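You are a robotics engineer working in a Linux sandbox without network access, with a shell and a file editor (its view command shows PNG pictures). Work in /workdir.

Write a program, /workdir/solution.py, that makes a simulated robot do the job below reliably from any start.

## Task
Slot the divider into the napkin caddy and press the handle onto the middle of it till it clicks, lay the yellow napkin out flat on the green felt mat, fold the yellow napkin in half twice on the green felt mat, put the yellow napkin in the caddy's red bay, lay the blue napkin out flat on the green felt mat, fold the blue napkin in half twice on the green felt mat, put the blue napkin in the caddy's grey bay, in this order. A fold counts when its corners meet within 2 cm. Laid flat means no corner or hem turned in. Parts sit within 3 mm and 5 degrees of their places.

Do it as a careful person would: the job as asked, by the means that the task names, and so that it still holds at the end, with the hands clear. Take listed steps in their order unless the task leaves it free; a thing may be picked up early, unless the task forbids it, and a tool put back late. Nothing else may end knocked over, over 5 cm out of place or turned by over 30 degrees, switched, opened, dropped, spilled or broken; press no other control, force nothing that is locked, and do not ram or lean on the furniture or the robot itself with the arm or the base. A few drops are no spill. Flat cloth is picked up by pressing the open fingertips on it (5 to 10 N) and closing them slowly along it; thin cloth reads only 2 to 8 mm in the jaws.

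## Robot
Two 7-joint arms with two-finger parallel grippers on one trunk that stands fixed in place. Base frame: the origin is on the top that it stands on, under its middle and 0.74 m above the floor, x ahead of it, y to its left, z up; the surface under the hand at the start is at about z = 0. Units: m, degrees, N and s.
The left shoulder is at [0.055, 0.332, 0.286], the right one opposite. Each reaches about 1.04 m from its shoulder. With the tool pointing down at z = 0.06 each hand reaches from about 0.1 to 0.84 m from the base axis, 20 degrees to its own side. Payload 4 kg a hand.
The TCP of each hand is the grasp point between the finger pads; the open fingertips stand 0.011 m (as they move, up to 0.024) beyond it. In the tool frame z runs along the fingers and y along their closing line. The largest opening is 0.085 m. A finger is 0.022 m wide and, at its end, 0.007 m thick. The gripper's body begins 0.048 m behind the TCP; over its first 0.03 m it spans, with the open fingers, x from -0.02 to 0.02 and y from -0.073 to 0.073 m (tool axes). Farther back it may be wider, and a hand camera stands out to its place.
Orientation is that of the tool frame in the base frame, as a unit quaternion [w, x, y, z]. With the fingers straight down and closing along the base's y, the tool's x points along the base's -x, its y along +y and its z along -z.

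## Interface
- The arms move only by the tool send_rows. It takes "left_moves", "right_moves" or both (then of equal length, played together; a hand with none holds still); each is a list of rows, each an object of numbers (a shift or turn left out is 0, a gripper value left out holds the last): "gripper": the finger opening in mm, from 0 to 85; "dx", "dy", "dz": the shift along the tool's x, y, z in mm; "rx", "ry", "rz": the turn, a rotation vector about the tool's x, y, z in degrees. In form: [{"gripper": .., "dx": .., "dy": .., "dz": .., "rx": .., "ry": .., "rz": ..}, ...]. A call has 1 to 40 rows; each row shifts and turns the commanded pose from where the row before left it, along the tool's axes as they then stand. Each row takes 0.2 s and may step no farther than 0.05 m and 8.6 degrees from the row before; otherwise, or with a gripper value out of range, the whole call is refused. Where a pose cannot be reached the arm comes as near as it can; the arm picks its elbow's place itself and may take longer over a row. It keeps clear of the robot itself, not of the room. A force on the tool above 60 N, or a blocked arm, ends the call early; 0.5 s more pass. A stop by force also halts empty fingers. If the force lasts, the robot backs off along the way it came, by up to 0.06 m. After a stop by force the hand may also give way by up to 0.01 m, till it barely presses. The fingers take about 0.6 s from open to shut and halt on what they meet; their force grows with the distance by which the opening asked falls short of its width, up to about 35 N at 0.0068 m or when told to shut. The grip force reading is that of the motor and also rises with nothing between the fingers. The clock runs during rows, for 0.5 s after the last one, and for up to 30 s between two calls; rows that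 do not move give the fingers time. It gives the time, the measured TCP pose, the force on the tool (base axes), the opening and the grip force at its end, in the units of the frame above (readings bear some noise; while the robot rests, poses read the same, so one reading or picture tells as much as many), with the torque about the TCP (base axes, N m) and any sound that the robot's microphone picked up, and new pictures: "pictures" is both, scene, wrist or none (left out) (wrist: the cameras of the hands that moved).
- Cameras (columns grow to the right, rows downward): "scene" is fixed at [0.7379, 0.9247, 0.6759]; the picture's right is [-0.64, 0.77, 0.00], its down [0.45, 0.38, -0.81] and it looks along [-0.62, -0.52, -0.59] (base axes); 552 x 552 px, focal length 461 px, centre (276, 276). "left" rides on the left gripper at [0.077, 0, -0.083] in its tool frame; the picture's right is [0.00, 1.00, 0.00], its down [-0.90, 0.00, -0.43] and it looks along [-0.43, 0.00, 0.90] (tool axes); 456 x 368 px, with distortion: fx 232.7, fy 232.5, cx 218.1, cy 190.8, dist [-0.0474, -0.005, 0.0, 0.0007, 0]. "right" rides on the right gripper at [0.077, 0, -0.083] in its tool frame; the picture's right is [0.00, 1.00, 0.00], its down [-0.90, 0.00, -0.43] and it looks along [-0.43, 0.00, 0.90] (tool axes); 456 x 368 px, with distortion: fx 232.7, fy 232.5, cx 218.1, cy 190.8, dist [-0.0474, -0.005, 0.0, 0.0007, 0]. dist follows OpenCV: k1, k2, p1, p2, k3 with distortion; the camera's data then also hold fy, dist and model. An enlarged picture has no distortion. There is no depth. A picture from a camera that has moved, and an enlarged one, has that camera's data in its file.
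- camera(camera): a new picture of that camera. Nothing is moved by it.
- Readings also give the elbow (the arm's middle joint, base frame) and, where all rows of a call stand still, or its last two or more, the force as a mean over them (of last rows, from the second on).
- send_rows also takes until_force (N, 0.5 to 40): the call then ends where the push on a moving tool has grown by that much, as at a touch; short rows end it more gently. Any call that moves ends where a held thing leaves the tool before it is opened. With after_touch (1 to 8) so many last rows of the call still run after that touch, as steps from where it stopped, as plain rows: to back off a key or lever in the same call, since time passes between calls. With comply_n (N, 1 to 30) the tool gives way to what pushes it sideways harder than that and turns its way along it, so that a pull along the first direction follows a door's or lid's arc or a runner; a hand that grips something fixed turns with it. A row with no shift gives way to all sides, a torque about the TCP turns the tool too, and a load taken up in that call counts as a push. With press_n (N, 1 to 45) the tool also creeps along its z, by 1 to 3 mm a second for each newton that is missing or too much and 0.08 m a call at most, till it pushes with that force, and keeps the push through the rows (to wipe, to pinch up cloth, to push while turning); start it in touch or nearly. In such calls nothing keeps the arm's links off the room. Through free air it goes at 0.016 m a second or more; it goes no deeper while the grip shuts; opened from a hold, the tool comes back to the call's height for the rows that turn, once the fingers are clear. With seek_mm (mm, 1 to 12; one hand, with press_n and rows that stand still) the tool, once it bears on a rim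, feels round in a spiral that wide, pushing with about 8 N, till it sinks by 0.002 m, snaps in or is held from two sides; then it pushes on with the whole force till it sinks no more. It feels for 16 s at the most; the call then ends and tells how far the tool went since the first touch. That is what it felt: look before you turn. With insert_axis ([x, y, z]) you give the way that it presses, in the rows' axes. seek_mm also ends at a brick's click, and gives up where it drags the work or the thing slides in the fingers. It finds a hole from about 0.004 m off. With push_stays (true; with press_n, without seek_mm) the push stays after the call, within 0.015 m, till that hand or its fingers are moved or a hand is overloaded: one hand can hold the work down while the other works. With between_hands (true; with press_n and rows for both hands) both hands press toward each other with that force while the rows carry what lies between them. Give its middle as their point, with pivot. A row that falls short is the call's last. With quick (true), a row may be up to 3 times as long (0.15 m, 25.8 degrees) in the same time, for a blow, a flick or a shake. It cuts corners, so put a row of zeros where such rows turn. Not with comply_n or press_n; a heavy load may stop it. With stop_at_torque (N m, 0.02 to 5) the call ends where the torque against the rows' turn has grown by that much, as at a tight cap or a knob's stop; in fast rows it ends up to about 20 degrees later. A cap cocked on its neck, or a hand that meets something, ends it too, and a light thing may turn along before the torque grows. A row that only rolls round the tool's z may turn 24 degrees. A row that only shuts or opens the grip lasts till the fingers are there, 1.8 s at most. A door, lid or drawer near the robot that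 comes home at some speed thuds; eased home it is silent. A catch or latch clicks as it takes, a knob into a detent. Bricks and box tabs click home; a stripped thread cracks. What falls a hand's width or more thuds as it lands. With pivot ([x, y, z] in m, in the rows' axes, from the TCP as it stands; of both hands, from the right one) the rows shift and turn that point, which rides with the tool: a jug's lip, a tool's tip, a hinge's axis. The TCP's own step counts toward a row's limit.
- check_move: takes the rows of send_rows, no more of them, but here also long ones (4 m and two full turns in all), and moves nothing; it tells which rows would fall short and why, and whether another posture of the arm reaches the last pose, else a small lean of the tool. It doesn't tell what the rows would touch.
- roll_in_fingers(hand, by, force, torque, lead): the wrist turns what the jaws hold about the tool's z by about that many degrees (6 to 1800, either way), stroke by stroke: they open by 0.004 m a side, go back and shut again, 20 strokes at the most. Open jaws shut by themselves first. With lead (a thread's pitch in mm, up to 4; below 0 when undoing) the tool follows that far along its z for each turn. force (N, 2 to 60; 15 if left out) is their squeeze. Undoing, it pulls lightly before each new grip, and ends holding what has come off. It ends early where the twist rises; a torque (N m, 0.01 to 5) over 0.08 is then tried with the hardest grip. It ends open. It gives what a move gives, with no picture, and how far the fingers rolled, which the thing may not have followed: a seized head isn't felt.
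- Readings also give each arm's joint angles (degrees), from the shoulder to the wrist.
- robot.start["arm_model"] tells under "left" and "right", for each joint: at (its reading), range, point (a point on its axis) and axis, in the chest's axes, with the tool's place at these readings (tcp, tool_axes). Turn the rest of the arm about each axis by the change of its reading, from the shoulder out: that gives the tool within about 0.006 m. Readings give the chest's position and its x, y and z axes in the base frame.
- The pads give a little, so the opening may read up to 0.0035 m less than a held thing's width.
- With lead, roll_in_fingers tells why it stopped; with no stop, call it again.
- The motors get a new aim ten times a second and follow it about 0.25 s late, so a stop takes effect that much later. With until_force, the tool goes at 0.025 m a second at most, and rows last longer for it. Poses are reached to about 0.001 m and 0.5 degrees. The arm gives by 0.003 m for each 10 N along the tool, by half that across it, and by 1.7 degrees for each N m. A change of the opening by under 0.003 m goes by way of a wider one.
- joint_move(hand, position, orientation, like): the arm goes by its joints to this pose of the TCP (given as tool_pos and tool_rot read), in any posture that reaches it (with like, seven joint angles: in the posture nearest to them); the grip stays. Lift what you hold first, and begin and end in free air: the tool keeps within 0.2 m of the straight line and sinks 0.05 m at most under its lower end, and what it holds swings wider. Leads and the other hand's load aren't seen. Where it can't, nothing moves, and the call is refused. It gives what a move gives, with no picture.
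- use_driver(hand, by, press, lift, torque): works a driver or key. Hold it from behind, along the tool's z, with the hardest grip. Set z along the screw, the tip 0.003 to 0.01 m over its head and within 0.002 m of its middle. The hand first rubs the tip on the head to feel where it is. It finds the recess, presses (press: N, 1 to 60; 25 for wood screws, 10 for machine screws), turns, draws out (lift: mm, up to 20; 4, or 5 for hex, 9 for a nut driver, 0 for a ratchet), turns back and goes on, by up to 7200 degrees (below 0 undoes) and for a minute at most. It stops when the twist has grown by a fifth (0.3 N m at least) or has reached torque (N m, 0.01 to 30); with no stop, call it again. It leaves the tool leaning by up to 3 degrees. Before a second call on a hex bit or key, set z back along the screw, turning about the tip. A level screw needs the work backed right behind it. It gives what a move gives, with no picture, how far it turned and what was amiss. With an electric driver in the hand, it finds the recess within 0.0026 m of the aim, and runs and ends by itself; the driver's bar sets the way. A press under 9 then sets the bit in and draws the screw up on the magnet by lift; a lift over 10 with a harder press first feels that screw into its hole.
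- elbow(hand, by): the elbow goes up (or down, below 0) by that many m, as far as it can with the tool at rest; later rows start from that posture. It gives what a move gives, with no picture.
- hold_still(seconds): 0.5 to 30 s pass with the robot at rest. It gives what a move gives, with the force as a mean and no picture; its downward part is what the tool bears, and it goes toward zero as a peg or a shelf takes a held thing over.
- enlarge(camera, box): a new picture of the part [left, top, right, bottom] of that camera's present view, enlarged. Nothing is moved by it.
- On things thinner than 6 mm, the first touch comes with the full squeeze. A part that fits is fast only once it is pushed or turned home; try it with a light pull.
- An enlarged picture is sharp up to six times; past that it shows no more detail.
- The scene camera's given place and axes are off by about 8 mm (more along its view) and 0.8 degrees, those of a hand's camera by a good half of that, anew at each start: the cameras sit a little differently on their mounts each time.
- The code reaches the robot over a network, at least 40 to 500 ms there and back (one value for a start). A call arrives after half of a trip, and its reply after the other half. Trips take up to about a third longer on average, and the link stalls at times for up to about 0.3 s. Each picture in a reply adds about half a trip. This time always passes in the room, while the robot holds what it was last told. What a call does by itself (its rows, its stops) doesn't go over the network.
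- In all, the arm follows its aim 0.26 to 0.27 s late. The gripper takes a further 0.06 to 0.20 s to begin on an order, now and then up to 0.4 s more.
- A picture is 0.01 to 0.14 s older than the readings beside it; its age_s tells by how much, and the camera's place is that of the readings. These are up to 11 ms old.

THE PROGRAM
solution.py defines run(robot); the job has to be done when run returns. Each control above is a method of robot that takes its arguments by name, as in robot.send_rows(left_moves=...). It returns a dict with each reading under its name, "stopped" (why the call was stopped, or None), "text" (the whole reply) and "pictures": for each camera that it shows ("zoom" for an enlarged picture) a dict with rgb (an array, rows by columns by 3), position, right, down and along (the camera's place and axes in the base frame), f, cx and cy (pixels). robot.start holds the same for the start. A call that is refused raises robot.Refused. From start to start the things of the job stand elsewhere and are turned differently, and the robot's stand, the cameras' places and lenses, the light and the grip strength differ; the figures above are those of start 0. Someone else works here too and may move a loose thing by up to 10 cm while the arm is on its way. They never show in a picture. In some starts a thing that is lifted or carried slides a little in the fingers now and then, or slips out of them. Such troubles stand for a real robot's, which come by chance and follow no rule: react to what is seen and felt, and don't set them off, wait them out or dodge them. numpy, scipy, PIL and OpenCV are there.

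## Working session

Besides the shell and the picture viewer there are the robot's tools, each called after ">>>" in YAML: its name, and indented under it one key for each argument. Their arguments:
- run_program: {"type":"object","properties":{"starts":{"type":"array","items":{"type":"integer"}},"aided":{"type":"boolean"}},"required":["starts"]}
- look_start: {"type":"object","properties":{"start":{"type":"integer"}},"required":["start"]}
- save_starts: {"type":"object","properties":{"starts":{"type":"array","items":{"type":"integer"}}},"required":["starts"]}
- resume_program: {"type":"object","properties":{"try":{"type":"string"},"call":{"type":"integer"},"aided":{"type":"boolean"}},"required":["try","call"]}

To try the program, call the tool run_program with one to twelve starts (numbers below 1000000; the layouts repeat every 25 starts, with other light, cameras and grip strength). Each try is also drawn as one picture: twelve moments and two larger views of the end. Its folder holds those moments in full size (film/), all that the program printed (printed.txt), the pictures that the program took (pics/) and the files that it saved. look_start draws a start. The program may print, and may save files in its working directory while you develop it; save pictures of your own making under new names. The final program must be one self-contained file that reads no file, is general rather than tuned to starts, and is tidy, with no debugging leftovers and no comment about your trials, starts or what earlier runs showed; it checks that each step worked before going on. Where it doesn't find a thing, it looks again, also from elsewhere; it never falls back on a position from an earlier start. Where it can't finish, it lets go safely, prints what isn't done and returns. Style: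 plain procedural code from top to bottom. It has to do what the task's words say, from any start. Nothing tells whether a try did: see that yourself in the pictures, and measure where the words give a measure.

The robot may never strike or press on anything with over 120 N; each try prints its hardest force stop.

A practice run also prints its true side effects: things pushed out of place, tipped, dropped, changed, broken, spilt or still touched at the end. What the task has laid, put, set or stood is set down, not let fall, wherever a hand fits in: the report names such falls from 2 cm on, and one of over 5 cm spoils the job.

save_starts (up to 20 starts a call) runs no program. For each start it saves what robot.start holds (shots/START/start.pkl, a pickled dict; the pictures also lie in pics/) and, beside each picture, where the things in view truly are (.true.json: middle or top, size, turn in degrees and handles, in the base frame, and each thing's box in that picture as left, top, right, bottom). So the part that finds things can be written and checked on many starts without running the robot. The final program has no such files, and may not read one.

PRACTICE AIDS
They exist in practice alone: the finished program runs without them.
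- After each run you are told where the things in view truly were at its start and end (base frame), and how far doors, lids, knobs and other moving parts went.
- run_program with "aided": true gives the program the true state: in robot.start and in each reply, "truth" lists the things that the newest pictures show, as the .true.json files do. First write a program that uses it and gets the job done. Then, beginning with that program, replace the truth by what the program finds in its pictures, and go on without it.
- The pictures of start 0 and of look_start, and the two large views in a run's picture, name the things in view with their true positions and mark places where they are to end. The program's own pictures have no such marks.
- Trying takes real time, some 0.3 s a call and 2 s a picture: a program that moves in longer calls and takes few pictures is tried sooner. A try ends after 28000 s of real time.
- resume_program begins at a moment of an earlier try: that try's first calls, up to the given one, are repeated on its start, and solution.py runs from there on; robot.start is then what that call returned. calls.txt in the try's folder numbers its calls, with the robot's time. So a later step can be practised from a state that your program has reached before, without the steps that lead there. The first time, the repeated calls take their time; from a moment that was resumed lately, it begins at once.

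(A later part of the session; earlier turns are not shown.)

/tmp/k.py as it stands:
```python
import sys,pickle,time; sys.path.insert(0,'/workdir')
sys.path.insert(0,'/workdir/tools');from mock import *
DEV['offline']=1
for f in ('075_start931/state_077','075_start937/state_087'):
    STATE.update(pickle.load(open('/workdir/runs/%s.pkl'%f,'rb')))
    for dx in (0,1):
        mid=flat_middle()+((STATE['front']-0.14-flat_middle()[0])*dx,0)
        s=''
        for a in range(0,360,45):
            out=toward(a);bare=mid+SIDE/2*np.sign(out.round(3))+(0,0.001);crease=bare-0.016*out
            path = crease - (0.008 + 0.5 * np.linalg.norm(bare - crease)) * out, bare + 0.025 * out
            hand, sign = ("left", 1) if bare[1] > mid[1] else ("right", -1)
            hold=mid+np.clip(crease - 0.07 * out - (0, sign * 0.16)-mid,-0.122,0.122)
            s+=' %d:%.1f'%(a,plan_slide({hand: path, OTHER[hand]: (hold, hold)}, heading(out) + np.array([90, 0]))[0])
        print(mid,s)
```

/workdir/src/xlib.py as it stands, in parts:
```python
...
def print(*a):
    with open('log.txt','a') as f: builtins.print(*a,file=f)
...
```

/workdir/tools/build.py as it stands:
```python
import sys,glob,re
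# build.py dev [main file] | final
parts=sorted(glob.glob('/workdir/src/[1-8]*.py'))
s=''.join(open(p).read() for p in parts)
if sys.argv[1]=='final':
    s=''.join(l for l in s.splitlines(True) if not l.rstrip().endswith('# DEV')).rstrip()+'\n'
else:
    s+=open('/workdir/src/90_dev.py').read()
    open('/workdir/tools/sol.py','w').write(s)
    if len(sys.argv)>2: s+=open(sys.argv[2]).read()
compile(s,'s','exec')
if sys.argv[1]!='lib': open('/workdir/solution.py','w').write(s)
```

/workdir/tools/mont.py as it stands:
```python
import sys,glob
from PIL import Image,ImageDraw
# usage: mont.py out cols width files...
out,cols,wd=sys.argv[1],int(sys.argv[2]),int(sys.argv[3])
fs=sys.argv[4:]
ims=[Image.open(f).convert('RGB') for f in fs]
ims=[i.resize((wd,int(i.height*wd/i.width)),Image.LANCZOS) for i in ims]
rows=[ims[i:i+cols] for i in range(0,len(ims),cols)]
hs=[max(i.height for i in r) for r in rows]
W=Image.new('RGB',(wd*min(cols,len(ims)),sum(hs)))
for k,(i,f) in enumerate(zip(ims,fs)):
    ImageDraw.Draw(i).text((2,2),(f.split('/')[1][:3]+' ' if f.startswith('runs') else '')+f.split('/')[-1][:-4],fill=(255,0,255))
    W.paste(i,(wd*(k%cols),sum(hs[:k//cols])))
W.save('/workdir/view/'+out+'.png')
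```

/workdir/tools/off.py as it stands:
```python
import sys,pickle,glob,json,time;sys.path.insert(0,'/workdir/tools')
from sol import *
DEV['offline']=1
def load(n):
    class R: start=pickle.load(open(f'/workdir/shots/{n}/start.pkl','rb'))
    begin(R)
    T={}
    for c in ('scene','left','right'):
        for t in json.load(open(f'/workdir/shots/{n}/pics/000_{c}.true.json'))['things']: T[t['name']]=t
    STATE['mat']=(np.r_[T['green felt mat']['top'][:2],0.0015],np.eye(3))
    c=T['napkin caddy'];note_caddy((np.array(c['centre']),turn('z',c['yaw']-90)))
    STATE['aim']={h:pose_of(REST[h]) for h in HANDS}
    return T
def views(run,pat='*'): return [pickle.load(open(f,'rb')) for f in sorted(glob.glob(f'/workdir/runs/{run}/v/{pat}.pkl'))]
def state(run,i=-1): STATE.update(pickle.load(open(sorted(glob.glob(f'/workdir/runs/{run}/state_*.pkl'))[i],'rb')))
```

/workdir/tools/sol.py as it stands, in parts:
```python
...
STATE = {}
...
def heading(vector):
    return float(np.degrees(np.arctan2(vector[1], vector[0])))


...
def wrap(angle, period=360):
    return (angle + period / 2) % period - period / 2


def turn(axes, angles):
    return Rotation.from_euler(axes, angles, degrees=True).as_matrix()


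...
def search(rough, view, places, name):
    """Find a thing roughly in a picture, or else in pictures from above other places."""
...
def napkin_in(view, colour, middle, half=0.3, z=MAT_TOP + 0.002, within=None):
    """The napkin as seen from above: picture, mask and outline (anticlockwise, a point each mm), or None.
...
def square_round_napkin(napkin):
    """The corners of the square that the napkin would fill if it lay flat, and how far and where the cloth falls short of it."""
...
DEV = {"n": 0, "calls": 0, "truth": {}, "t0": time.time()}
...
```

```bash
cd /workdir; cat src/10_core.py; grep -n "def look_down" -A12 src/30_survey.py
```

```text
"""Assemble the napkin caddy, then spread, fold and stow the yellow and the blue napkin.

Lengths are in m and angles in degrees, in the robot's base frame. A hand's "stance" is
[x, y, z, yaw, lean_x, lean_y]: the place of its shut fingertips, the heading of its camera side,
and how far the fingers lean from straight down toward x and y. A "pose" is (TCP, rotation matrix).
"""
import cv2
import numpy as np
from scipy import ndimage
from scipy.optimize import least_squares
from scipy.spatial.transform import Rotation

HANDS = ("left", "right")
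CAMERAS = ("left", "right", "scene")
OTHER = {"left": "right", "right": "left"}
UPPER_ARM, FOREARM, WRIST_TO_TCP, TCP_TO_TIP = 0.4208, 0.3143, 0.3095, 0.024
GIVE = np.array([0.00015, 0.00015, 0.0003])
CAMERA_AT = np.array([0.077, 0.0, -0.083])
CAMERA_AXES = np.array([[0, 1, 0], [-0.903, 0, -0.4296], [-0.4296, 0, 0.903]])
REST = {"left": np.array([0.2, 0.72, 0.22, 0, 0, 0]), "right": np.array([0.35, -0.1, 0.22, 60, 0, 0])}
# Balls that cover a hand: x, y, z in the tool frame, and radius.
HAND_BALLS = np.array([
    [0, 0, 0.005, 0.022], [0, 0.02, -0.02, 0.026], [0, -0.02, -0.02, 0.026],
    [0, 0.042, -0.057, 0.028], [0, -0.042, -0.057, 0.028], [0, 0, -0.11, 0.046], [-0.032, 0, -0.09, 0.03],
    [0.079, 0, -0.089, 0.027], [0.06, 0.025, -0.14, 0.029], [0.06, -0.025, -0.14, 0.029],
    [0, 0, -0.16, 0.043], [0, 0, -0.21, 0.043], [0, 0, -0.26, 0.048], [0, 0, -0.31, 0.058]])
UP = np.array([0.0, 0.0, 1.0])
MAT_TOP = 0.003

# The robot, its last reply, the poses it was last told, and what has been measured so far.
STATE = {}


class Setback(Exception):
    """A step did not work out; the caller looks again or gives up."""


# ---------------------------------------------------------------- geometry

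def unit(vector):
    return np.asarray(vector, float) / max(np.linalg.norm(vector), 1e-12)


def heading(vector):
    return float(np.degrees(np.arctan2(vector[1], vector[0])))


def toward(angle):
    return np.array([np.cos(np.radians(angle)), np.sin(np.radians(angle))])


def wrap(angle, period=360):
    return (angle + period / 2) % period - period / 2


def turn(axes, angles):
    return Rotation.from_euler(axes, angles, degrees=True).as_matrix()


def joined(pose, inner):
    """The pose that is given as inner in the axes of pose."""
    return pose[0] + pose[1] @ inner[0], pose[1] @ inner[1]


def inverse(pose):
    return -pose[1].T @ pose[0], pose[1].T


def stance(xy, z, yaw, lean=(0, 0)):
    return np.array([xy[0], xy[1], z, yaw, lean[0], lean[1]], float)


def at_height(s, z):
    return np.r_[s[:2], z, s[3:]]


def pose_of(stances):
    s = np.asarray(stances, float)
    zero = np.zeros(s.shape[:-1])
    lean = Rotation.from_rotvec(np.stack([s[..., 5], -s[..., 4], zero], -1), degrees=True)
    yaw = Rotation.from_rotvec(np.stack([zero, zero, s[..., 3]], -1), degrees=True)
    rot = (lean * yaw).as_matrix() * [1, -1, -1]
    return s[..., :3] - TCP_TO_TIP * rot[..., 2], rot


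def stance_of(pose):
    pos, rot = pose
    lean = unit(rot[:2, 2]) * np.degrees(np.arccos(np.clip(-rot[2, 2], -1, 1)))
    upright = Rotation.from_rotvec([-lean[1], lean[0], 0], degrees=True).as_matrix() @ rot
    return np.r_[pos + TCP_TO_TIP * rot[:, 2], heading(upright[:, 0]), lean]


def drawn_back(s, by):
    """A stance shifted back along the fingers."""
    return np.r_[s[:3] - by * pose_of(s)[1][:, 2], s[3:]]


# ---------------------------------------------------------------- model of the arms

def solve_arm(hand, pos, rot):
    """Elbow-up joint angles (without the third joint), elbows and wrists for arrays of poses."""
    shoulder = STATE["shoulder"][hand]
    wrist = pos - WRIST_TO_TCP * rot[:, :, 2]
    w = wrist - shoulder
    azimuth = np.arctan2(w[:, 1], w[:, 0])
    bend = np.arccos(np.clip(((w ** 2).sum(1) - UPPER_ARM ** 2 - FOREARM ** 2) / (2 * UPPER_ARM * FOREARM), -1, 1))
    pitch = (np.arctan2(np.hypot(w[:, 0], w[:, 1]), w[:, 2])
             - np.arctan2(FOREARM * np.sin(bend), UPPER_ARM + FOREARM * np.cos(bend)))
    elbow = shoulder + UPPER_ARM * np.c_[np.sin(pitch) * np.cos(azimuth), np.sin(pitch) * np.sin(azimuth), np.cos(pitch)]
    m = Rotation.from_euler("ZY", np.c_[azimuth, pitch + bend]).inv().as_matrix() @ rot * [-1, -1, 1]
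    joints = np.c_[azimuth, pitch, bend, np.arctan2(m[:, 1, 2], m[:, 0, 2]),
                   np.arccos(np.clip(m[:, 2, 2], -1, 1)), np.arctan2(m[:, 2, 1], -m[:, 2, 0])]
    return np.degrees(joints), elbow, wrist


def poses_of_joints(hand, joints):
    upper = turn("ZY", joints[:, :2])
    fore = turn("ZY", np.c_[joints[:, 0], joints[:, 1] + joints[:, 2]])
    rot = fore @ turn("ZYZ", joints[:, 3:]) * [-1, -1, 1]
    reach = UPPER_ARM * upper[:, :, 2] + FOREARM * fore[:, :, 2] + WRIST_TO_TCP * rot[:, :, 2]
    return STATE["shoulder"][hand] + reach, rot


def joints_at(hand, pose):
    return solve_arm(hand, pose[0][None], pose[1][None])[0][0]


def distance_to(points, boxes):
    return np.min([np.ones(points.shape[:-1])] + [np.linalg.norm(np.maximum(np.abs((points - middle) @ axes) - half, 0), axis=-1)
                                                  for middle, axes, half in boxes], 0)


def clearance(points):
    """How far points are from the caddy and what stands in it."""
    return distance_to(points, STATE["obstacles"])


def arm_body(hand, pos, rot):
    """For arrays of poses: the balls that cover the arm (centres, radii), its ease, and its joint angles.

    Ease is the least margin to a joint's end, the robot's columns, the table and the caddy:
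    below 0 a pose is out of the question, from 1 on it is comfortable.
    """
    pos, rot = np.reshape(pos, (-1, 3)), np.reshape(rot, (-1, 3, 3))
    q, elbow, wrist = solve_arm(hand, pos, rot)
    shoulder = STATE["shoulder"][hand]
    grip = pos[:, None] + np.einsum("nij,kj->nki", rot, HAND_BALLS[:, :3])
    links = [wrist + (elbow - wrist) * k for k in (0.2, 0.4, 0.6, 0.8, 1)]
    links += [elbow + (shoulder - elbow) * k for k in (0.2, 0.4, 0.6, 0.8)]
    centres = np.concatenate([grip, np.stack(links, 1)], 1)
    radii = np.r_[HAND_BALLS[:, 3], 0.05, 0.05, 0.05, 0.058, 0.068, 0.058, 0.055, 0.055, 0.06]
    outer, size = centres[:, :-5], radii[:-5]
    posts = [(s[:2], low, high, r) for s in STATE["shoulder"].values() for low, high, r in ((0, 0.3, 0.047), (0.27, 0.3, 0.066))]
    posts += [((0, 0), 0, 0.09, 0.05), ((-0.01, 0), 0, 2, 0.035)]
    gap, wide = np.full(len(pos), 1.0), size + 0.008 * (np.arange(len(size)) < 5)
    for xy, low, high, radius in posts:
        beyond = outer[..., 2] - np.clip(outer[..., 2], low, high)
        gap = np.minimum(gap, (np.hypot(np.linalg.norm(outer[..., :2] - xy, axis=2), beyond) - wide - radius).min(1))
    over_table = np.linalg.norm(np.maximum(outer[..., ::2] - (STATE["front"], 0), 0), axis=-1)
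    room = (np.minimum(over_table, clearance(outer)) - size)[:, 3:].min(1)
    ease = np.min([(q[:, 1] - 2) / 5, (143 - q[:, 2]) / 6, (q[:, 2] - 18) / 20, (135 - abs(q[:, 3])) / 40, (q[:, 4] - 5) / 14,
                   (113 - q[:, 4]) / 10, (168 - abs(q[:, 5])) / 25, (165 - abs(q[:, 0])) / 10,
                   (np.linalg.norm((wrist - shoulder)[:, :2], axis=1) - 0.14) / 0.06,
                   (gap - 0.014) / 0.016, (room - 0.002) / 0.01], 0)
    return centres, radii, ease, q


def gap_between(body, other):
    return (np.linalg.norm(body[0][:, :, None] - other[0][:, None], axis=3) - body[1][:, None] - other[1]).min((1, 2))


def ease_of(tracks):
    """The least ease along tracks of poses that are played together; a hand without a track holds still."""
    bodies = {hand: arm_body(hand, *tracks.get(hand, STATE["aim"][hand])) for hand in HANDS}
    if any(np.abs(np.diff(bodies[hand][3], axis=0)).max(initial=0) > 90 for hand in tracks):
        return -1.0
    margins = [bodies[hand][2] for hand in tracks] + [(gap_between(*bodies.values()) - 0.008) / 0.025]
    # A track may begin in a tight spot as long as it gets no tighter.
    return min(m.min() if m[0] > 0.1 or len(m) == 1 else m.min() - m[0] + 0.1 for m in margins)


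# ---------------------------------------------------------------- moving

def measured(hand):
    w, x, y, z = STATE["reply"][hand + "_tool_rot"]
    return np.array(STATE["reply"][hand + "_tool_pos"]), Rotation.from_quat([x, y, z, w]).as_matrix()


def opening(hand):
    return STATE["reply"][hand + "_grip_width"]


def force_on(hand):
    return np.array(STATE["reply"].get(hand + "_mean force", STATE["reply"][hand + "_contact_force"]))


def present(hand, near_yaw=0.0):
    s = stance_of(STATE["aim"][hand])
    s[3] = near_yaw + wrap(s[3] - near_yaw)
    return s


def send(rows, **options):
    """Send rows ({hand: list}). After a stop or a press, the hands' aims are where they have got to."""
    STATE["reply"] = STATE["robot"].send_rows(**{hand + "_moves": rows[hand] for hand in rows}, **options)
    STATE["heard"] += str(STATE["reply"].get("heard", ""))
    STATE["grip"].update({hand: row["gripper"] for hand in rows for row in rows[hand] if "gripper" in row})
    if STATE["reply"]["stopped"] or "press_n" in options:
        for hand in rows:
            pos, rot = measured(hand)
            STATE["aim"][hand] = pos - rot @ (GIVE * (STATE["reply"][hand + "_contact_force"] @ rot)), rot
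    return STATE["reply"]["stopped"]


def set_grip(hands, mm, wait=1):
    send({hand: [{"gripper": float(mm)}] + [{"dz": 0.0}] * wait for hand in hands})


def pause(hands, count=3):
    send({hand: [{"dz": 0.0}] * count for hand in hands})


def play(tracks, step=0.04, grip=None, settle=2, **options):
    """Follow finely sampled tracks of poses, easing in and out. Gives True if a touch ended the move.

    grip is an opening in mm, or a first and a last one.
    """
    cost = np.max([np.maximum(np.linalg.norm(np.diff(pos, axis=0), axis=1) / step,
                              Rotation.from_matrix(rot[:-1].transpose(0, 2, 1) @ rot[1:]).magnitude() / np.radians(7.5))
                   for pos, rot in tracks.values()], 0)
    progress = np.r_[0, np.cumsum(cost + 1e-9)]
    ramp = [0.25, 0.6] if step > 0.006 else []
    speeds = np.array(ramp + [1.0] * int(max(1, np.ceil(progress[-1] - 2 * sum(ramp)))) + ramp[::-1])
    marks = np.interp(np.cumsum(speeds) / speeds.sum() * progress[-1], progress, np.arange(len(progress)))
    rows = {}
    for hand, (pos, rot) in tracks.items():
        p, r = STATE["aim"][hand]
        rows[hand] = []
        for mark in marks:
            i = min(int(mark), len(pos) - 2)
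            p_next = pos[i] + (mark - i) * (pos[i + 1] - pos[i])
            r_next = rot[i] @ (Rotation.from_matrix(rot[i].T @ rot[i + 1]) ** (mark - i)).as_matrix()
            change = np.r_[r.T @ (p_next - p) * 1000, Rotation.from_matrix(r.T @ r_next).as_rotvec(degrees=True)]
            rows[hand].append(dict(zip(("dx", "dy", "dz", "rx", "ry", "rz"), change.tolist())))
            if grip is not None:
                rows[hand][-1]["gripper"] = round(float(np.interp(mark, (0, len(pos) - 1), np.resize(grip, 2))), 1)
            p, r = p_next, r_next
        rows[hand] += [{"dz": 0.0}] * settle
    for first in range(0, len(marks) + settle, 40):
        stopped = send({hand: rows[hand][first:first + 40] for hand in rows}, **options)
        if stopped and "until_force" in options and "as much as was asked" in stopped:
            return True
        if stopped and "left the tool" in stopped and all(STATE["grip"][hand] > 0 for hand in tracks):
            # Cloth that only lay against the open fingers has come away from them.
            done = sum(np.linalg.norm(pos[:-1] - STATE["aim"][hand][0], axis=1) for hand, (pos, _) in tracks.items()).argmin()
            return play({hand: (pos[done:], rot[done:]) for hand, (pos, rot) in tracks.items()}, step, None, settle, **options)
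        if stopped:
            raise Setback(stopped)
    for hand, (pos, rot) in tracks.items():
        if np.linalg.norm(measured(hand)[0] - pos[-1]) > (0.012 if settle else 0.025):
            STATE["aim"].update({moved: measured(moved) for moved in tracks})
            raise Setback(f"the {hand} hand fell short of its aim")
        p, r = measured(hand)
        trust = 0.3 if settle else 0.0
        STATE["aim"][hand] = pos[-1] + trust * (p - pos[-1]), rot[-1] @ (Rotation.from_matrix(rot[-1].T @ r) ** trust).as_matrix()
    return False


def track_through(stances, samples=12):
    stances = np.array(stances)
    marks = np.linspace(0, len(stances) - 1, samples * (len(stances) - 1) + 1)
    return pose_of(np.stack([np.interp(marks, np.arange(len(stances)), column) for column in stances.T], 1))


def move(ways, **options):
    """Go in straight lines through stances ({hand: list}), both hands in step."""
    tracks = {hand: track_through([present(hand, way[0][3]), *way]) for hand, way in ways.items()}
    if ease_of(tracks) < -0.25:
        raise Setback("no clear way for the arms")
    return play(tracks, **options)


def shift(hands, offset, **options):
    return move({hand: [present(hand) + np.r_[offset, 0, 0, 0]] for hand in hands}, **options)


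def travel(goals, **options):
    """Bring hands to stances through free air, by the joints, on a way that keeps the arms apart."""
    now = {hand: joints_at(hand, STATE["aim"][hand]) for hand in goals}
    end = {hand: joints_at(hand, pose_of(goals[hand])) for hand in goals}
    floor = {hand: min(present(hand)[2], goals[hand][2], 0.11) - 0.012 for hand in goals}
    routes = {}
    for hand in goals:
        a, b, rest = now[hand], end[hand], joints_at(hand, pose_of(REST[hand]))
        a_high, b_high = (joints_at(hand, pose_of(at_height(s, max(s[2], 0.17)))) for s in (present(hand), goals[hand]))
        routes[hand] = []
        for way in ([a, b], [a, a_high, b_high, b], [a, rest, rest, b]):
            for timing in ((0, 1), (0, 0.55), (0.45, 1)):
                marks = np.interp(np.linspace(0, 1, 97), timing, (0, len(way) - 1))
                track = poses_of_joints(hand, np.stack([np.interp(marks, range(len(way)), j) for j in np.array(way).T], 1))
                tips = track[0] + TCP_TO_TIP * track[1][:, :, 2]
                if tips[:, 2].min() > floor[hand] and clearance(tips).min() > min(0.025, *(0.7 * clearance(tips[[0, -1]]))):
                    routes[hand].append(track)
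    best, best_ease = None, 0.0
    for choice in sorted(np.ndindex(*[len(r) for r in routes.values()]), key=sum):
        tracks = {hand: routes[hand][i] for hand, i in zip(routes, choice)}
        ease = min(ease_of(tracks), 0.6)
        if ease > best_ease + (0.1 if best else 0):
            best, best_ease = tracks, ease
        if best_ease >= 0.5:
            break
    if best is None:
        raise Setback("no clear way for the arms")
    play(best, **options)
    for hand in goals:
        if np.linalg.norm(STATE["reply"][hand + "_elbow"] - solve_arm(hand, *best[hand])[1][-1]) > 0.11:
            STATE["reply"] = STATE["robot"].elbow(hand=hand, by=0.15)


def easiest(hand, stances, costs, other=None):
    """The stance that is cheapest and comfortable, with the other hand where it is or at the given stance."""
    body = arm_body(hand, *pose_of(stances))
    other_pose = STATE["aim"][OTHER[hand]] if other is None else pose_of(other)
    ease = np.minimum(body[2], (gap_between(body, arm_body(OTHER[hand], *other_pose)) - 0.008) / 0.025)
    way = np.abs(body[3] - joints_at(hand, STATE["aim"][hand])).max(1)
    total = np.where(ease > 0.1, np.array(costs) + 2 * np.maximum(1 - ease, 0) + way / 300, np.inf)
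    if not np.isfinite(total.min()):
        raise Setback(f"out of the {hand} hand's reach")
    return np.array(stances[int(total.argmin())])


def variants(wanted, slack):
    """Stances near a wanted one, with their departures from it and what these cost.

    slack tells how many degrees matter little: of twist, of lean about the closing line, and of lean along it.
    """
    steps = [np.linspace(-2, 2, count) if amount else [0] for amount, count in zip(slack, (5, 11, 7))]
    units = np.array(np.meshgrid(*steps)).reshape(3, -1).T
    away = units * slack
    yaw = wanted[3] + away[:, 0]
    lean = wanted[4:] + away[:, 1:2] * toward(yaw).T + away[:, 2:] * toward(yaw + 90).T
    stances = np.c_[np.tile(wanted[:3], (len(away), 1)), yaw, lean]
    if wanted[2] <= MAT_TOP:
        # On the table it is the fingertips' lower edge, not their middle, that has to be at the place.
        across = pose_of(stances)[1][:, :, 0]
        stances[:, :3] += 0.009 * np.clip(across[:, 2:] / 0.17, -1, 1) * across
    return stances, away, (units ** 2).sum(1)


def cheapest_chain(stages, extra):
    """One variant from each stage, so that their costs and the changes between them add up to the least."""
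    total, pointers = stages[0]["cost"] + extra[0], []
    for stage, more in zip(stages[1:], extra[1:]):
        through = total[:, None] + stage["change"]
        pointers.append(through.argmin(0))
        total = through.min(0) + stage["cost"] + more
    chain = [int(total.argmin())]
    for pointer in pointers[::-1]:
        chain.insert(0, int(pointer[chain[0]]))
    return chain, total.min()


def fit_ways(wanted, slacks, flips=(0, 180)):
    """Twist and lean the wanted stances ({hand: list}) till the arms can pass through them in step.

    A flip turns a hand about its fingers for the whole way; a hand without stances is at rest.
    Gives the cost and the ways, or (inf, None).
    """
    def strain(ease):
        return 3 * np.clip(1 - ease, 0, 1) ** 2 + 30 * np.maximum(0.2 - ease, 0)

    def stages_of(hand, flip):
        stages = []
        for s, slack in zip(wanted[hand], slacks):
            stances, away, cost = variants(s + [0, 0, 0, flip, 0, 0], slack)
            centres, radii, ease, joints = arm_body(hand, *pose_of(stances))
            for body in resting:
                ease = np.minimum(ease, (gap_between((centres, radii), body) - 0.008) / 0.025)
            keep = ease >= min(0, ease.max())
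            stage = {"stances": stances[keep], "away": away[keep], "joints": joints[keep], "body": (centres[keep], radii),
                     "cost": (cost + strain(ease))[keep]}
            if stages:
                stage["change"] = (((stages[-1]["away"][:, None] - stage["away"]) / 25) ** 2).sum(2) + (
                    np.abs(stages[-1]["joints"][:, None] - stage["joints"]).max(2) / 70) ** 4
            stages.append(stage)
        return stages

    resting = [arm_body(hand, *pose_of(REST[hand])) for hand in HANDS if hand not in wanted]
    options = {hand: [stages_of(hand, flip) for flip in flips] for hand in wanted}
    best = np.inf, None
    for choice in np.ndindex(*[len(flips)] * len(wanted)):
        stages = {hand: options[hand][i] for hand, i in zip(wanted, choice)}
        chains = {hand: cheapest_chain(stages[hand], [0] * len(slacks)) for hand in wanted}
        if sum(cost for _, cost in chains.values()) > best[0]:
            continue
        for hand, weight in zip(HANDS * 3, (0.03, 0.1, 0.3, 1, 1, 1)) if len(wanted) == 2 else ():
            others = [(stage["body"][0][i:i + 1], stage["body"][1]) for stage, i in zip(stages[OTHER[hand]], chains[OTHER[hand]][0])]
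            chains[hand] = cheapest_chain(stages[hand], [weight * strain((gap_between(stage["body"], other) - 0.008) / 0.025)
                                                         for stage, other in zip(stages[hand], others)])
        ways = {hand: [stage["stances"][i] for stage, i in zip(stages[hand], chains[hand][0])] for hand in wanted}
        cost = sum(cost for _, cost in chains.values())
        bodies = [arm_body(hand, *track_through(way, 6)) for hand, way in ways.items()]
        if cost < best[0] and min(body[2].min() for body in bodies) > -0.1 and gap_between(*bodies, *resting).min() > 0.008:
            best = cost, ways
    return best


67:def look_down(hand, target, height, yaw=None):
68-    """A picture from above a point, with the other hand out of the way."""
69-    aside = REST[OTHER[hand]]
70-    travel({hand: viewpoint(hand, target, height, yaw, aside), OTHER[hand]: aside}, settle=4, grip=85)
71-    return snapshot(hand)
72-
73-
74-def search(rough, view, places, name):
75-    """Find a thing roughly in a picture, or else in pictures from above other places."""
76-    pose = rough(view)
77-    for place in places:
78-        if pose is None:
79-            pose = rough(look_down("left", place, 0.48))
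```

```bash
cd /workdir; cat tools/f4.py; python3 tools/f4.py 073 074 075 086; cat exp/i1.py; cat exp/k.py; python3 tools/mont.py a 4 300 $(for s in 966 967 973 970 965 964; do ls runs/086*$s/d/*_bay.png | head -1; done) $(for s in 945 932; do ls runs/075*$s/d/*_bay.png | head -1; done)
```

```text
import sys,re,glob,pickle,numpy as np
rows=[]
for run in sys.argv[1:]:
  for r in sorted(glob.glob('/workdir/runs/%s*'%run)):
    flats=[int(f.split('/')[-1].split('_')[0]) for f in glob.glob(r+'/d/*_flat.png')];o=None;s=''
    for l in open(r+'/log.txt'):
        m=re.match(r'\[(\d+) \d+s\] TRUTH  (\w+ napkin) (\[\[.*?\]\])',l)
        if m:
            c=np.array(eval(m.group(3)))*1000
            if int(m.group(1)) in flats:
                k=np.argsort(-c[:,1]);L,R=(sorted(p,key=lambda k:c[k,0]) for p in (k[:2],k[2:]));o=[L[0],L[1],R[1],R[0]];z=c[o,2]
        m=re.search(r'NOTE (F2|BAY)',l)
        if m and o:
            d=c[o]-c[o[2]]*[1,1,0];mx=max(np.linalg.norm(a-b) for a in c for b in c)
            if m.group(1)=='F2': d2=d;m2=mx
            else:
                d=np.c_[d[:,1],-d[:,0],d[:,2]]
                rows.append((z[0]+z[3],'%s %s flatz %2d %2d %2d %2d | F2 %2d L0z %2d R0x %3d | BAY %2d L0z %2d R1z %2d dR0 %3d,%3d dL0 %3d,%3d'%(r[-3:],'eo'[o[0]%2],*z,m2,d2[0,2],d2[3,0],mx,d[0,2],d[2,2],*(d-d2)[3,:2],*(d-d2)[0,:2])));o=None
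for _,s in sorted(rows): print(s)
815 o flatz  4  4  4  4 | F2 11 L0z  4 R0x  -1 | BAY 10 L0z  9 R1z  7 dR0  -5, -2 dL0  -1, -2
822 o flatz  4  4  4  4 | F2 16 L0z  4 R0x  -2 | BAY 19 L0z 21 R1z  7 dR0  -2, -4 dL0   8,  1
902 e flatz  4  4  4  4 | F2 18 L0z 17 R0x -18 | BAY 12 L0z 11 R1z  9 dR0   6,  2 dL0   0, -1
905 e flatz  4  3  4  4 | F2 12 L0z  5 R0x -11 | BAY 15 L0z  8 R1z  7 dR0  -4, -1 dL0  -1, -1
908 o flatz  4  4  4  4 | F2 27 L0z  4 R0x -12 | BAY 38 L0z  7 R1z  7 dR0 -10,  7 dL0  -2,  1
911 o flatz  4  4 13  4 | F2 25 L0z  6 R0x -13 | BAY 27 L0z  8 R1z 13 dR0  -5, -1 dL0  -5, -1
924 e flatz  4  4  4  4 | F2 13 L0z 13 R0x  -5 | BAY 13 L0z 17 R1z  7 dR0  -1,  3 dL0  -1,  0
942 o flatz  4  6  4  4 | F2 12 L0z  7 R0x   2 | BAY 149 L0z 10 R1z  7 dR0 -143,-24 dL0   0, -1
944 o flatz  4  3 10  4 | F2 15 L0z  4 R0x   2 | BAY 13 L0z  8 R1z 10 dR0  -4,  1 dL0  -3,  0
964 e flatz  4  4  4  4 | F2 10 L0z  5 R0x -10 | BAY 13 L0z  7 R1z  7 dR0  -2,  4 dL0  -2,  6
967 o flatz  4  4  4  4 | F2  8 L0z  6 R0x   1 | BAY 24 L0z 26 R1z 15 dR0 -17, -1 dL0  -1,  8
969 e flatz  4  3  6  4 | F2  6 L0z  7 R0x  -4 | BAY  7 L0z 11 R1z  9 dR0   0,  1 dL0  -1,  1
921 e flatz  4  4  4  5 | F2 27 L0z  4 R0x -25 | BAY 26 L0z  7 R1z  7 dR0   2,  2 dL0   0,  1
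903 o flatz  6  4  3  4 | F2 12 L0z 11 R0x  -8 | BAY 15 L0z 14 R1z  7 dR0  -1,  3 dL0  -1,  4
932 e flatz  4 12  4  6 | F2 11 L0z  6 R0x -11 | BAY 20 L0z 11 R1z  7 dR0  -8,  5 dL0  -2,  2
900 e flatz  4  4  8  7 | F2 18 L0z 10 R0x -17 | BAY 19 L0z 15 R1z 11 dR0   0,  2 dL0   0, -1
940 o flatz  4  4  4  7 | F2  9 L0z  7 R0x   0 | BAY 12 L0z 10 R1z  9 dR0 -10,  0 dL0  -4, -1
819 e flatz  4  5  3  8 | F2 18 L0z  6 R0x -10 | BAY 14 L0z 11 R1z  7 dR0   0, -1 dL0   1, -2
820 e flatz  8 14  4  6 | F2 14 L0z 15 R0x -12 | BAY 13 L0z 18 R1z  7 dR0   2,  0 dL0   2, -2
938 o flatz  7  4  4  7 | F2 15 L0z  7 R0x   1 | BAY 22 L0z 13 R1z  7 dR0  -6,-17 dL0  -1,  7
965 o flatz 10  4  4  4 | F2 16 L0z  9 R0x  -4 | BAY 19 L0z 13 R1z  7 dR0  -4,  1 dL0   1,  4
962 e flatz  4  4  3 12 | F2 13 L0z  7 R0x  -4 | BAY 13 L0z 12 R1z  9 dR0  -1,  0 dL0  -4,  0
973 o flatz  4  6  2 12 | F2  9 L0z  6 R0x  -4 | BAY 14 L0z 19 R1z  9 dR0   4,  0 dL0   6,  9
966 o flatz 14  9  3  4 | F2 19 L0z 17 R0x   1 | BAY 20 L0z 24 R1z  7 dR0  -3,  2 dL0   1,  1
929 e flatz  4  6  4 15 | F2 15 L0z  7 R0x -14 | BAY 20 L0z 11 R1z  7 dR0  -3,  5 dL0   0,  1
970 e flatz  9 16  4 10 | F2 17 L0z 12 R0x -11 | BAY 19 L0z 15 R1z  7 dR0  -5,  5 dL0  -3,  1
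945 e flatz 13 15  4  8 | F2 17 L0z 16 R0x -12 | BAY 22 L0z 20 R1z  7 dR0  -7,  3 dL0  -3,  0
806 e flatz  8  8  4 14 | F2 15 L0z 12 R0x -15 | BAY 26 L0z 25 R1z  7 dR0   0, -1 dL0  10, -6
814 e flatz  4  4  4 18 | F2 14 L0z  6 R0x -13 | BAY 52 L0z  8 R1z  7 dR0  -9,  2 dL0  37,-12
817 e flatz  7  4  4 16 | F2 25 L0z 11 R0x -21 | BAY 26 L0z 17 R1z  7 dR0  -1,  1 dL0   0, -1
812 e flatz 12  2  1 20 | F2 13 L0z 16 R0x  -8 | BAY 13 L0z 18 R1z  7 dR0   0, -1 dL0   0, -4
def run(robot):
    robot=DevRobot(robot);dev_resume(robot)
    nap,sq=top('t',side=False)
    try:
        l,r=tipat(nap,sq,45),tipat(nap,sq,-45)
        slide({'left':(l,np.r_[0.395,l[1]+0.02]),'right':(r,np.r_[0.405,r[1]-0.0])})
        nap,sq=top('t',(0.28,0.4))
        l,r=tipat(nap,sq,135),tipat(nap,sq,-135)
        slide({'left':(l,np.r_[0.12,l[1]-0.03]),'right':(r,np.r_[0.128,r[1]-0.04])})
        nap,sq=top('t',(0.25,0.4))
    except Exception: dev_error();clear_hands()
def now(tag):
    snapshot('scene');c=np.array(DEV['truth']['yellow napkin']['own_corners']);dev_log(tag,(1000*(c[3]-c[0]-c[2]+c[1])).round(),c[3],opening('right'));dev_snap(tag,c[3],0.04);return c[3]
def run(robot):
    robot=DevRobot(robot);dev_resume(robot);DEV['colour']='yellow'
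    try:
        snapshot('scene');C=np.array(DEV['truth']['yellow napkin']['own_corners'])[:,:2];c=C[3];inn=toward(42);crease=c-0.004*inn;m=C.mean(0)
        k='AB'[VAR%2];G=[p+0.025*unit(m-p) for p in C]
        cost,act=plan_pair([G[2],G[1]],m,0,False) if k=='A' else plan_pair([G[1],G[0]],m+(0.5,0),0,False)
        if k=='A':
            dev_log(cost);cost,act=plan_pair([G[2]+(0.015,0),G[3]+(0.025,0)],m,0,False)
        dev_log(cost);act()
        for i in range(3 if k=='B' else 1):
            nap=look_at_napkin('yellow',flat_middle());square,gap,bare=square_round_napkin(nap);dev_log('gap',gap,bare);c=now(k+'down')
            if k=='B' and i==0: stroke_out(nap,square[np.linalg.norm(square-c[:2],axis=1).argmin()])
            if i==1: smooth(nap,square)
    except Exception: dev_error()
```

View /workdir/view/a.png

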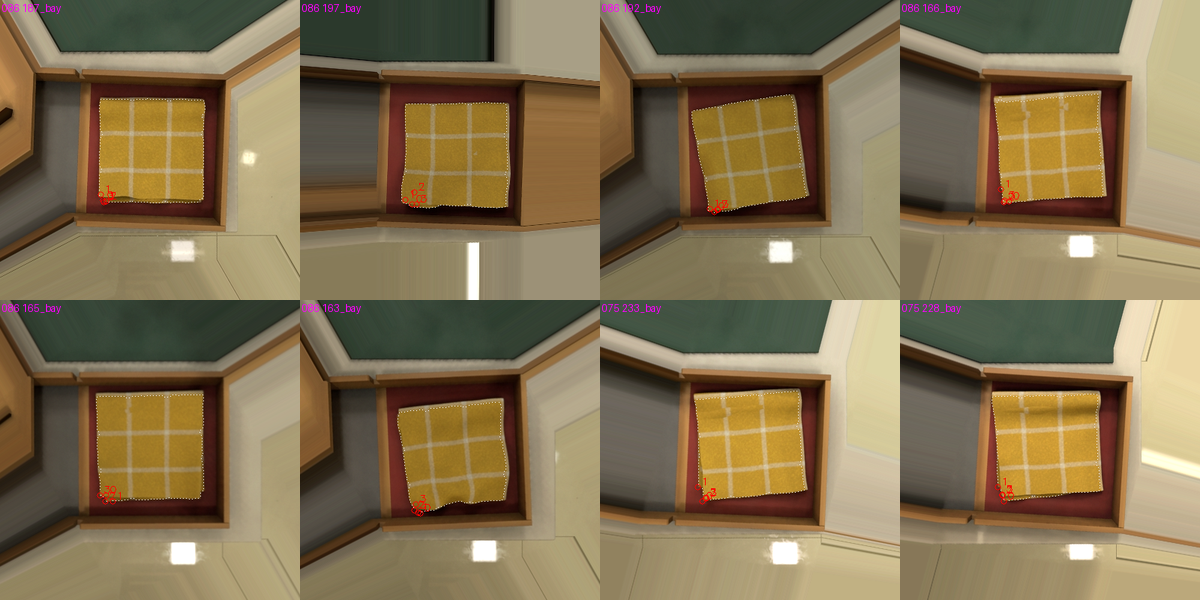

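```bash
cd /workdir; cat > tools/f5.py <<'E'
import sys,pickle,re,glob; sys.path.insert(0,'/workdir/tools')
from mock import *
DEV['offline']=1
def nap_at(r,n,name,c):
    STATE.update(pickle.load(open(r+'/state_%03d.pkl'%n,'rb')))
    v=pickle.load(open(glob.glob(r+'/v/%03d_*'%n)[0],'rb'));return napkin_in(v,name.split()[0],c.mean(0)[:2]/1000)
def cycles(runs):
  for run in runs:
   for r in sorted(glob.glob('/workdir/runs/%s*'%run)):
    flats=[int(f.split('/')[-1].split('_')[0]) for f in glob.glob(r+'/d/*_flat.png')];cur=None
    for l in open(r+'/log.txt'):
        m=re.match(r'\[(\d+) \d+s\] TRUTH  (\w+ napkin) (\[\[.*?\]\])',l)
        if m:
            c=np.array(eval(m.group(3)))*1000;n=int(m.group(1))
            if n in flats:
                if cur: yield cur
                k=np.argsort(-c[:,1]);L,R=(sorted(p,key=lambda k:c[k,0]) for p in (k[:2],k[2:]));o=[L[0],L[1],R[1],R[0]]
                cur={'r':r,'id':r.split('start')[-1]+m.group(2)[0],'name':m.group(2),'cls':'eo'[o[0]%2],'flat':(n,c[o])}
        m=re.search(r'NOTE (F1|F2|PU|BAY|H|L)\b',l)
        if m and cur: cur.setdefault(m.group(1),(n,c[o]))
    if cur: yield cur
def skew_of(nap):
    sq,gap,_=square_round_napkin(nap);a=wrap(heading(sq[1]-sq[0]),90);P=(nap['outline']-sq.mean(0))@turn('z',a)[:2,:2]*1000
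    fit=lambda ax,s:np.polyfit(*(lambda q:(q[:,1-ax]/137,q[:,ax]-s*137.5))(P[(s*P[:,ax]>120)&(abs(P[:,1-ax])<115)]),1)[0]
    return sum(fit(a,s) for a in (0,1) for s in (1,-1))/2
if __name__=='__main__':
  rows=[]
  for c in cycles(sys.argv[1:]):
    if 'F1' not in c: continue
    s=skew_of(nap_at(c['r'],c['flat'][0],c['name'],c['flat'][1]));f=c['F1'][1]
    t='%s %s s%4.1f z%2d %2d %2d %2d|F1 L %3d,%3d R %3d,%3d'%(c['id'],c['cls'],s,*c['flat'][1][:,2],*(f[0]-f[1])[:2],*(f[3]-f[2])[:2])
    for k in ('F2','BAY'):
        if k in c:
            d=c[k][1];mx=max(np.linalg.norm(a-b) for a in d for b in d);d=d-d[2]*[1,1,0]
            if k=='BAY': d=np.c_[d[:,1],-d[:,0],d[:,2]]
            t+='|%s %2d '%(k,mx)+' '.join('%3d,%3d,%2d'%tuple(p) for p in d[[0,1,3]])
    rows.append((s,t))
  for _,t in sorted(rows): print(t)
E
python3 tools/build.py lib; python3 tools/f5.py 074 075 086
```

```text
902y e s-4.1 z 4  4  4  4|F1 L   5,  3 R   8,  0|F2 18 -11,  5,17 -11, -1,15 -18,  1,13|BAY 12 -11,  4,11 -11,  1,10 -12,  3, 8
964y e s-3.8 z 4  4  4  4|F1 L   5,  4 R  10,  5|F2 10  -2,  2, 5  -2, -2, 5 -10,  2, 4|BAY 13  -4,  8, 7  -1,  3, 7 -12,  6, 7
938y o s-3.5 z 7  4  4  7|F1 L   6, 13 R  -4,  3|F2 15  -4,  1, 7   3,-12, 6   1,  3, 4|BAY 22  -5,  8,13  -1, -2, 8  -5,-14, 7
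903y o s-3.4 z 6  4  3  4|F1 L   3,  3 R   5, -2|F2 12  -8,  7,11  -4,  2, 8  -8,  2, 4|BAY 15  -9, 11,14  -3,  4,12  -9,  5, 7
970y e s-3.3 z 9 16  4 10|F1 L  19,  7 R  10,  8|F2 17   4,  6,12   2,  3, 4 -11,  6, 4|BAY 19   1,  7,15  -1,  6, 7 -16, 11, 7
939y e s-2.6 z 4  4  8  4|F1 L   4,  3 R   7,  1|F2 12  -3,  0, 7  -6, -3, 6 -12,  3, 5
909y o s-2.5 z 4  3  8  8|F1 L  -7, 74 R -23, 23
945y e s-2.5 z13 15  4  8|F1 L  18,  3 R   9,  0|F2 17  -2, -5,16  -1, -6, 5 -12,  3, 4|BAY 22  -5, -5,20  -4, -5, 8 -19,  6, 7
940y o s-2.2 z 4  4  4  7|F1 L  -1,  7 R   0, -2|F2  9  -2,  7, 7   4,  0, 9   0,  2, 4|BAY 12  -6,  6,10   2,  2,11 -10,  2, 7
973y o s-2.2 z 4  6  2 12|F1 L   5,  4 R   0, -1|F2  9  -7,  2, 6   0, -4, 6  -4,  1, 4|BAY 14  -1, 11,19   3,  5,17   0,  1, 8
965y o s-2.0 z10  4  4  4|F1 L   1,  7 R  -2,  5|F2 16  -9, 13, 9  -1,  4, 4  -4,  8, 4|BAY 19  -8, 17,13   0, 10, 7  -8,  9, 7
900y e s-1.7 z 4  4  8  7|F1 L   4,  9 R   8,  1|F2 18  -7,  7,10  -6,  2, 9 -17,  7, 4|BAY 19  -7,  6,15  -6,  4,14 -17,  9, 7
905y e s-1.6 z 4  3  4  4|F1 L   3,  8 R   8,  1|F2 12  -4,  1, 5  -2, -8, 5 -11,  1, 4|BAY 15  -5,  0, 8  -2, -8, 8 -15,  0, 7
911y o s-1.5 z 4  4 13  4|F1 L   1, 12 R   2,  2|F2 25 -12, 22, 6  -8,  8,11 -13, 16, 4|BAY 27 -17, 21, 8  -5,  8,14 -18, 15, 7
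921y e s-1.5 z 4  4  4  5|F1 L   8,  0 R  10,  4|F2 27  -6, 13, 4 -11, 12, 4 -25, 12, 4|BAY 26  -6, 14, 7  -9, 14, 7 -23, 14, 7
929y e s-1.3 z 4  6  4 15|F1 L   8,  0 R  12,  2|F2 15   0, -2, 7  -4, -4, 5 -14,  5, 4|BAY 20   0, -1,11  -2, -1, 8 -17, 10, 7
962y e s-1.1 z 4  4  3 12|F1 L   1,  8 R   7, -1|F2 13  -6,  1, 7   1,-10, 7  -4, -1, 4|BAY 13 -10,  1,12   2, -5,11  -5, -1, 7
969y e s-1.1 z 4  3  6  4|F1 L   3,  5 R   5,  0|F2  6  -3,  5, 7  -2, -1, 7  -4, -1, 4|BAY  7  -4,  6,11  -2,  1, 9  -4,  0, 7
932y e s-0.5 z 4 12  4  6|F1 L   9,  1 R   6,  1|F2 11  -6,  0, 6  -7, -1, 5 -11,  3, 4|BAY 20  -8,  2,11  -9,  2, 8 -19,  8, 7
908y o s-0.0 z 4  4  4  4|F1 L  -1, 13 R  -3,  1|F2 27  -1, 15, 4  -3,  5,10 -12, 25, 4|BAY 38  -3, 16, 7  -2,  8,11 -22, 32, 7
924y e s 0.4 z 4  4  4  4|F1 L   3,  8 R   4,  1|F2 13  -2,  2,13   0, -8,14  -5, -1, 4|BAY 13  -3,  2,17  -2, -6,17  -6,  2, 7
966y o s 0.4 z14  9  3  4|F1 L   5, 13 R  -3, -2|F2 19 -11,  3,17   0, -8, 5   1, -1, 4|BAY 20 -10,  4,24  -1, -3, 8  -2,  1, 7
968y o s 0.4 z 4  4  4  4|F1 L -14, 73 R -27,  2
944y o s 1.8 z 4  3 10  4|F1 L  -2, 15 R  -6, -1|F2 15  -7,  7, 4   2, -5, 9   2,  2, 5|BAY 13 -10,  7, 8  -1, -3,11  -2,  3, 7
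971y o s 2.3 z 4  4  9  4|F1 L -27, 75 R -33,-17
942y o s 3.0 z 4  6  4  4|F1 L  -7,  8 R  -7, -5|F2 12  -2,  2, 7   7, -6, 6   2,  2, 4|BAY 149  -2,  1,10   8, -5, 7 -141,-22, 9
967y o s 3.4 z 4  4  4  4|F1 L  -1,  5 R  -6,  0|F2  8  -5,  7, 6   2,  2, 6   1,  4, 4|BAY 24  -6, 15,26   0,  6,20 -16,  3, 7
```

```bash
cd /workdir; cat > /tmp/z.py <<'E'
import re,glob,numpy as np
for r in sorted(glob.glob('/workdir/runs/086*')+glob.glob('/workdir/runs/075*')):
    s=r[-3:]+' '
    for l in open(r+'/log.txt'):
        m=re.match(r'\[(\d+) \d+s\] TRUTH  (\w+ napkin) (\[\[.*?\]\])',l)
        if m: c=np.array(eval(m.group(3)))*1000
        m=re.search(r'\] share ([\d.]+)',l)
        if m:
            if float(m.group(1))<0.8: s=r[-3:]+' '
            else: s+='('+' '.join('%d%s'%(p[2],'b' if p[0]<c[:,0].mean() else '') for p in c)+' x%d)'%c[:,0].mean()
        if 'choice' in l: s+='P'
        if 'slide' in l: s+='S'
        if 'NOTE F1' in l: print(s[:4]+s[4:][-130:]);break
E
python3 /tmp/z.py; python3 tools/mont.py a 4 300 $(for s in 966 970 973 962; do ls runs/086*$s/d/*_slide.png | tail -1;  ls runs/086*$s/d/*_flat.png | head -1; done)
```

```text
929 P(3 17b 4b 4 x353)S(5 15b 4b 8 x280)S(1 15b 4b 2 x328)S(1 15b 4b 2 x340)S(4 15b 4b 6 x275)
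932 P(1 5b 4b 0 x352)S(4 6b 4b 15 x264)S(0 5b 4b 11 x337)S(4 6b 4b 15 x263)S(-1 6b 4b 9 x340)S(4 6b 4b 12 x270)
938 P(3 -2 9b 19b x344)S(4 4 7b 7b x266)
939 P(4b 4b 1 1 x355)S(4b 4b 11 4 x264)S(4b 4b 1 1 x337)S(4b 4b 8 4 x267)
940 P(7b 1 1 4b x341)S(7b 4 4 4b x268)S(7b 1 1 4b x337)S(7b 4 4 4b x266)
942 P(4b 4 5 6b x278)S(4b 1 1 4b x324)S(4b 4 6 4b x266)
944 P(1b 6 1 4b x295)S(4b 10 3 4b x250)
945 P(-3 8b 24b 10 x355)S(4 8b 12b 25 x267)S(1 8b 14b 17 x337)S(4 8b 13b 22 x267)S(0 8b 14b 10 x338)S(4 8b 13b 15 x268)
962 P(1 3 5b 13b x293)S(4 4 4b 12b x256)S(1 1 4b 12b x289)S(3 4 4b 12b x253)
964 P(1 3 4b 4b x336)S(4 5 4b 4b x272)S(1 1 4b 4b x324)S(4 4 4b 4b x267)
965 P(4b 6 1 4b x340)S(4b 4 4 4b x268)S(4b 1 1 12b x337)S(4b 1 4 9b x324)S(4b 4 4 10b x266)
966 P(4b 15b 1 1 x292)S(4b 14b 15 3 x246)S(4b 14b 6 1 x287)S(4b 14b 9 3 x251)
967 P(2 4b 4b 1 x342)S(4 4b 4b 4 x264)
968 P(5b 5 4 11b x275)S(4b 1 1 9b x333)S(4b 4 4 4b x266)S(4b 4 4 4b x277)S(4b 1 1 4b x331)S(4b 4 4 4b x264)
969 P(4b 1b 1 4 x244)S(4b 4b 1 1 x287)S(4b 4b 6 3 x249)
970 P(1 11b 15b 15 x346)S(4 9b 10b 18 x265)S(0 9b 11b 13 x337)S(4 10b 9b 16 x260)
971 P(1b 13 1 4b x339)S(4b 15 4 4b x261)S(4b 4 1 4b x330)S(4b 9 4 4b x266)
973 P(1 4b 11b 1 x282)S(13 4b 10b 2 x244)S(1 4b 12b 1 x281)S(6 4b 12b 2 x251)
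```

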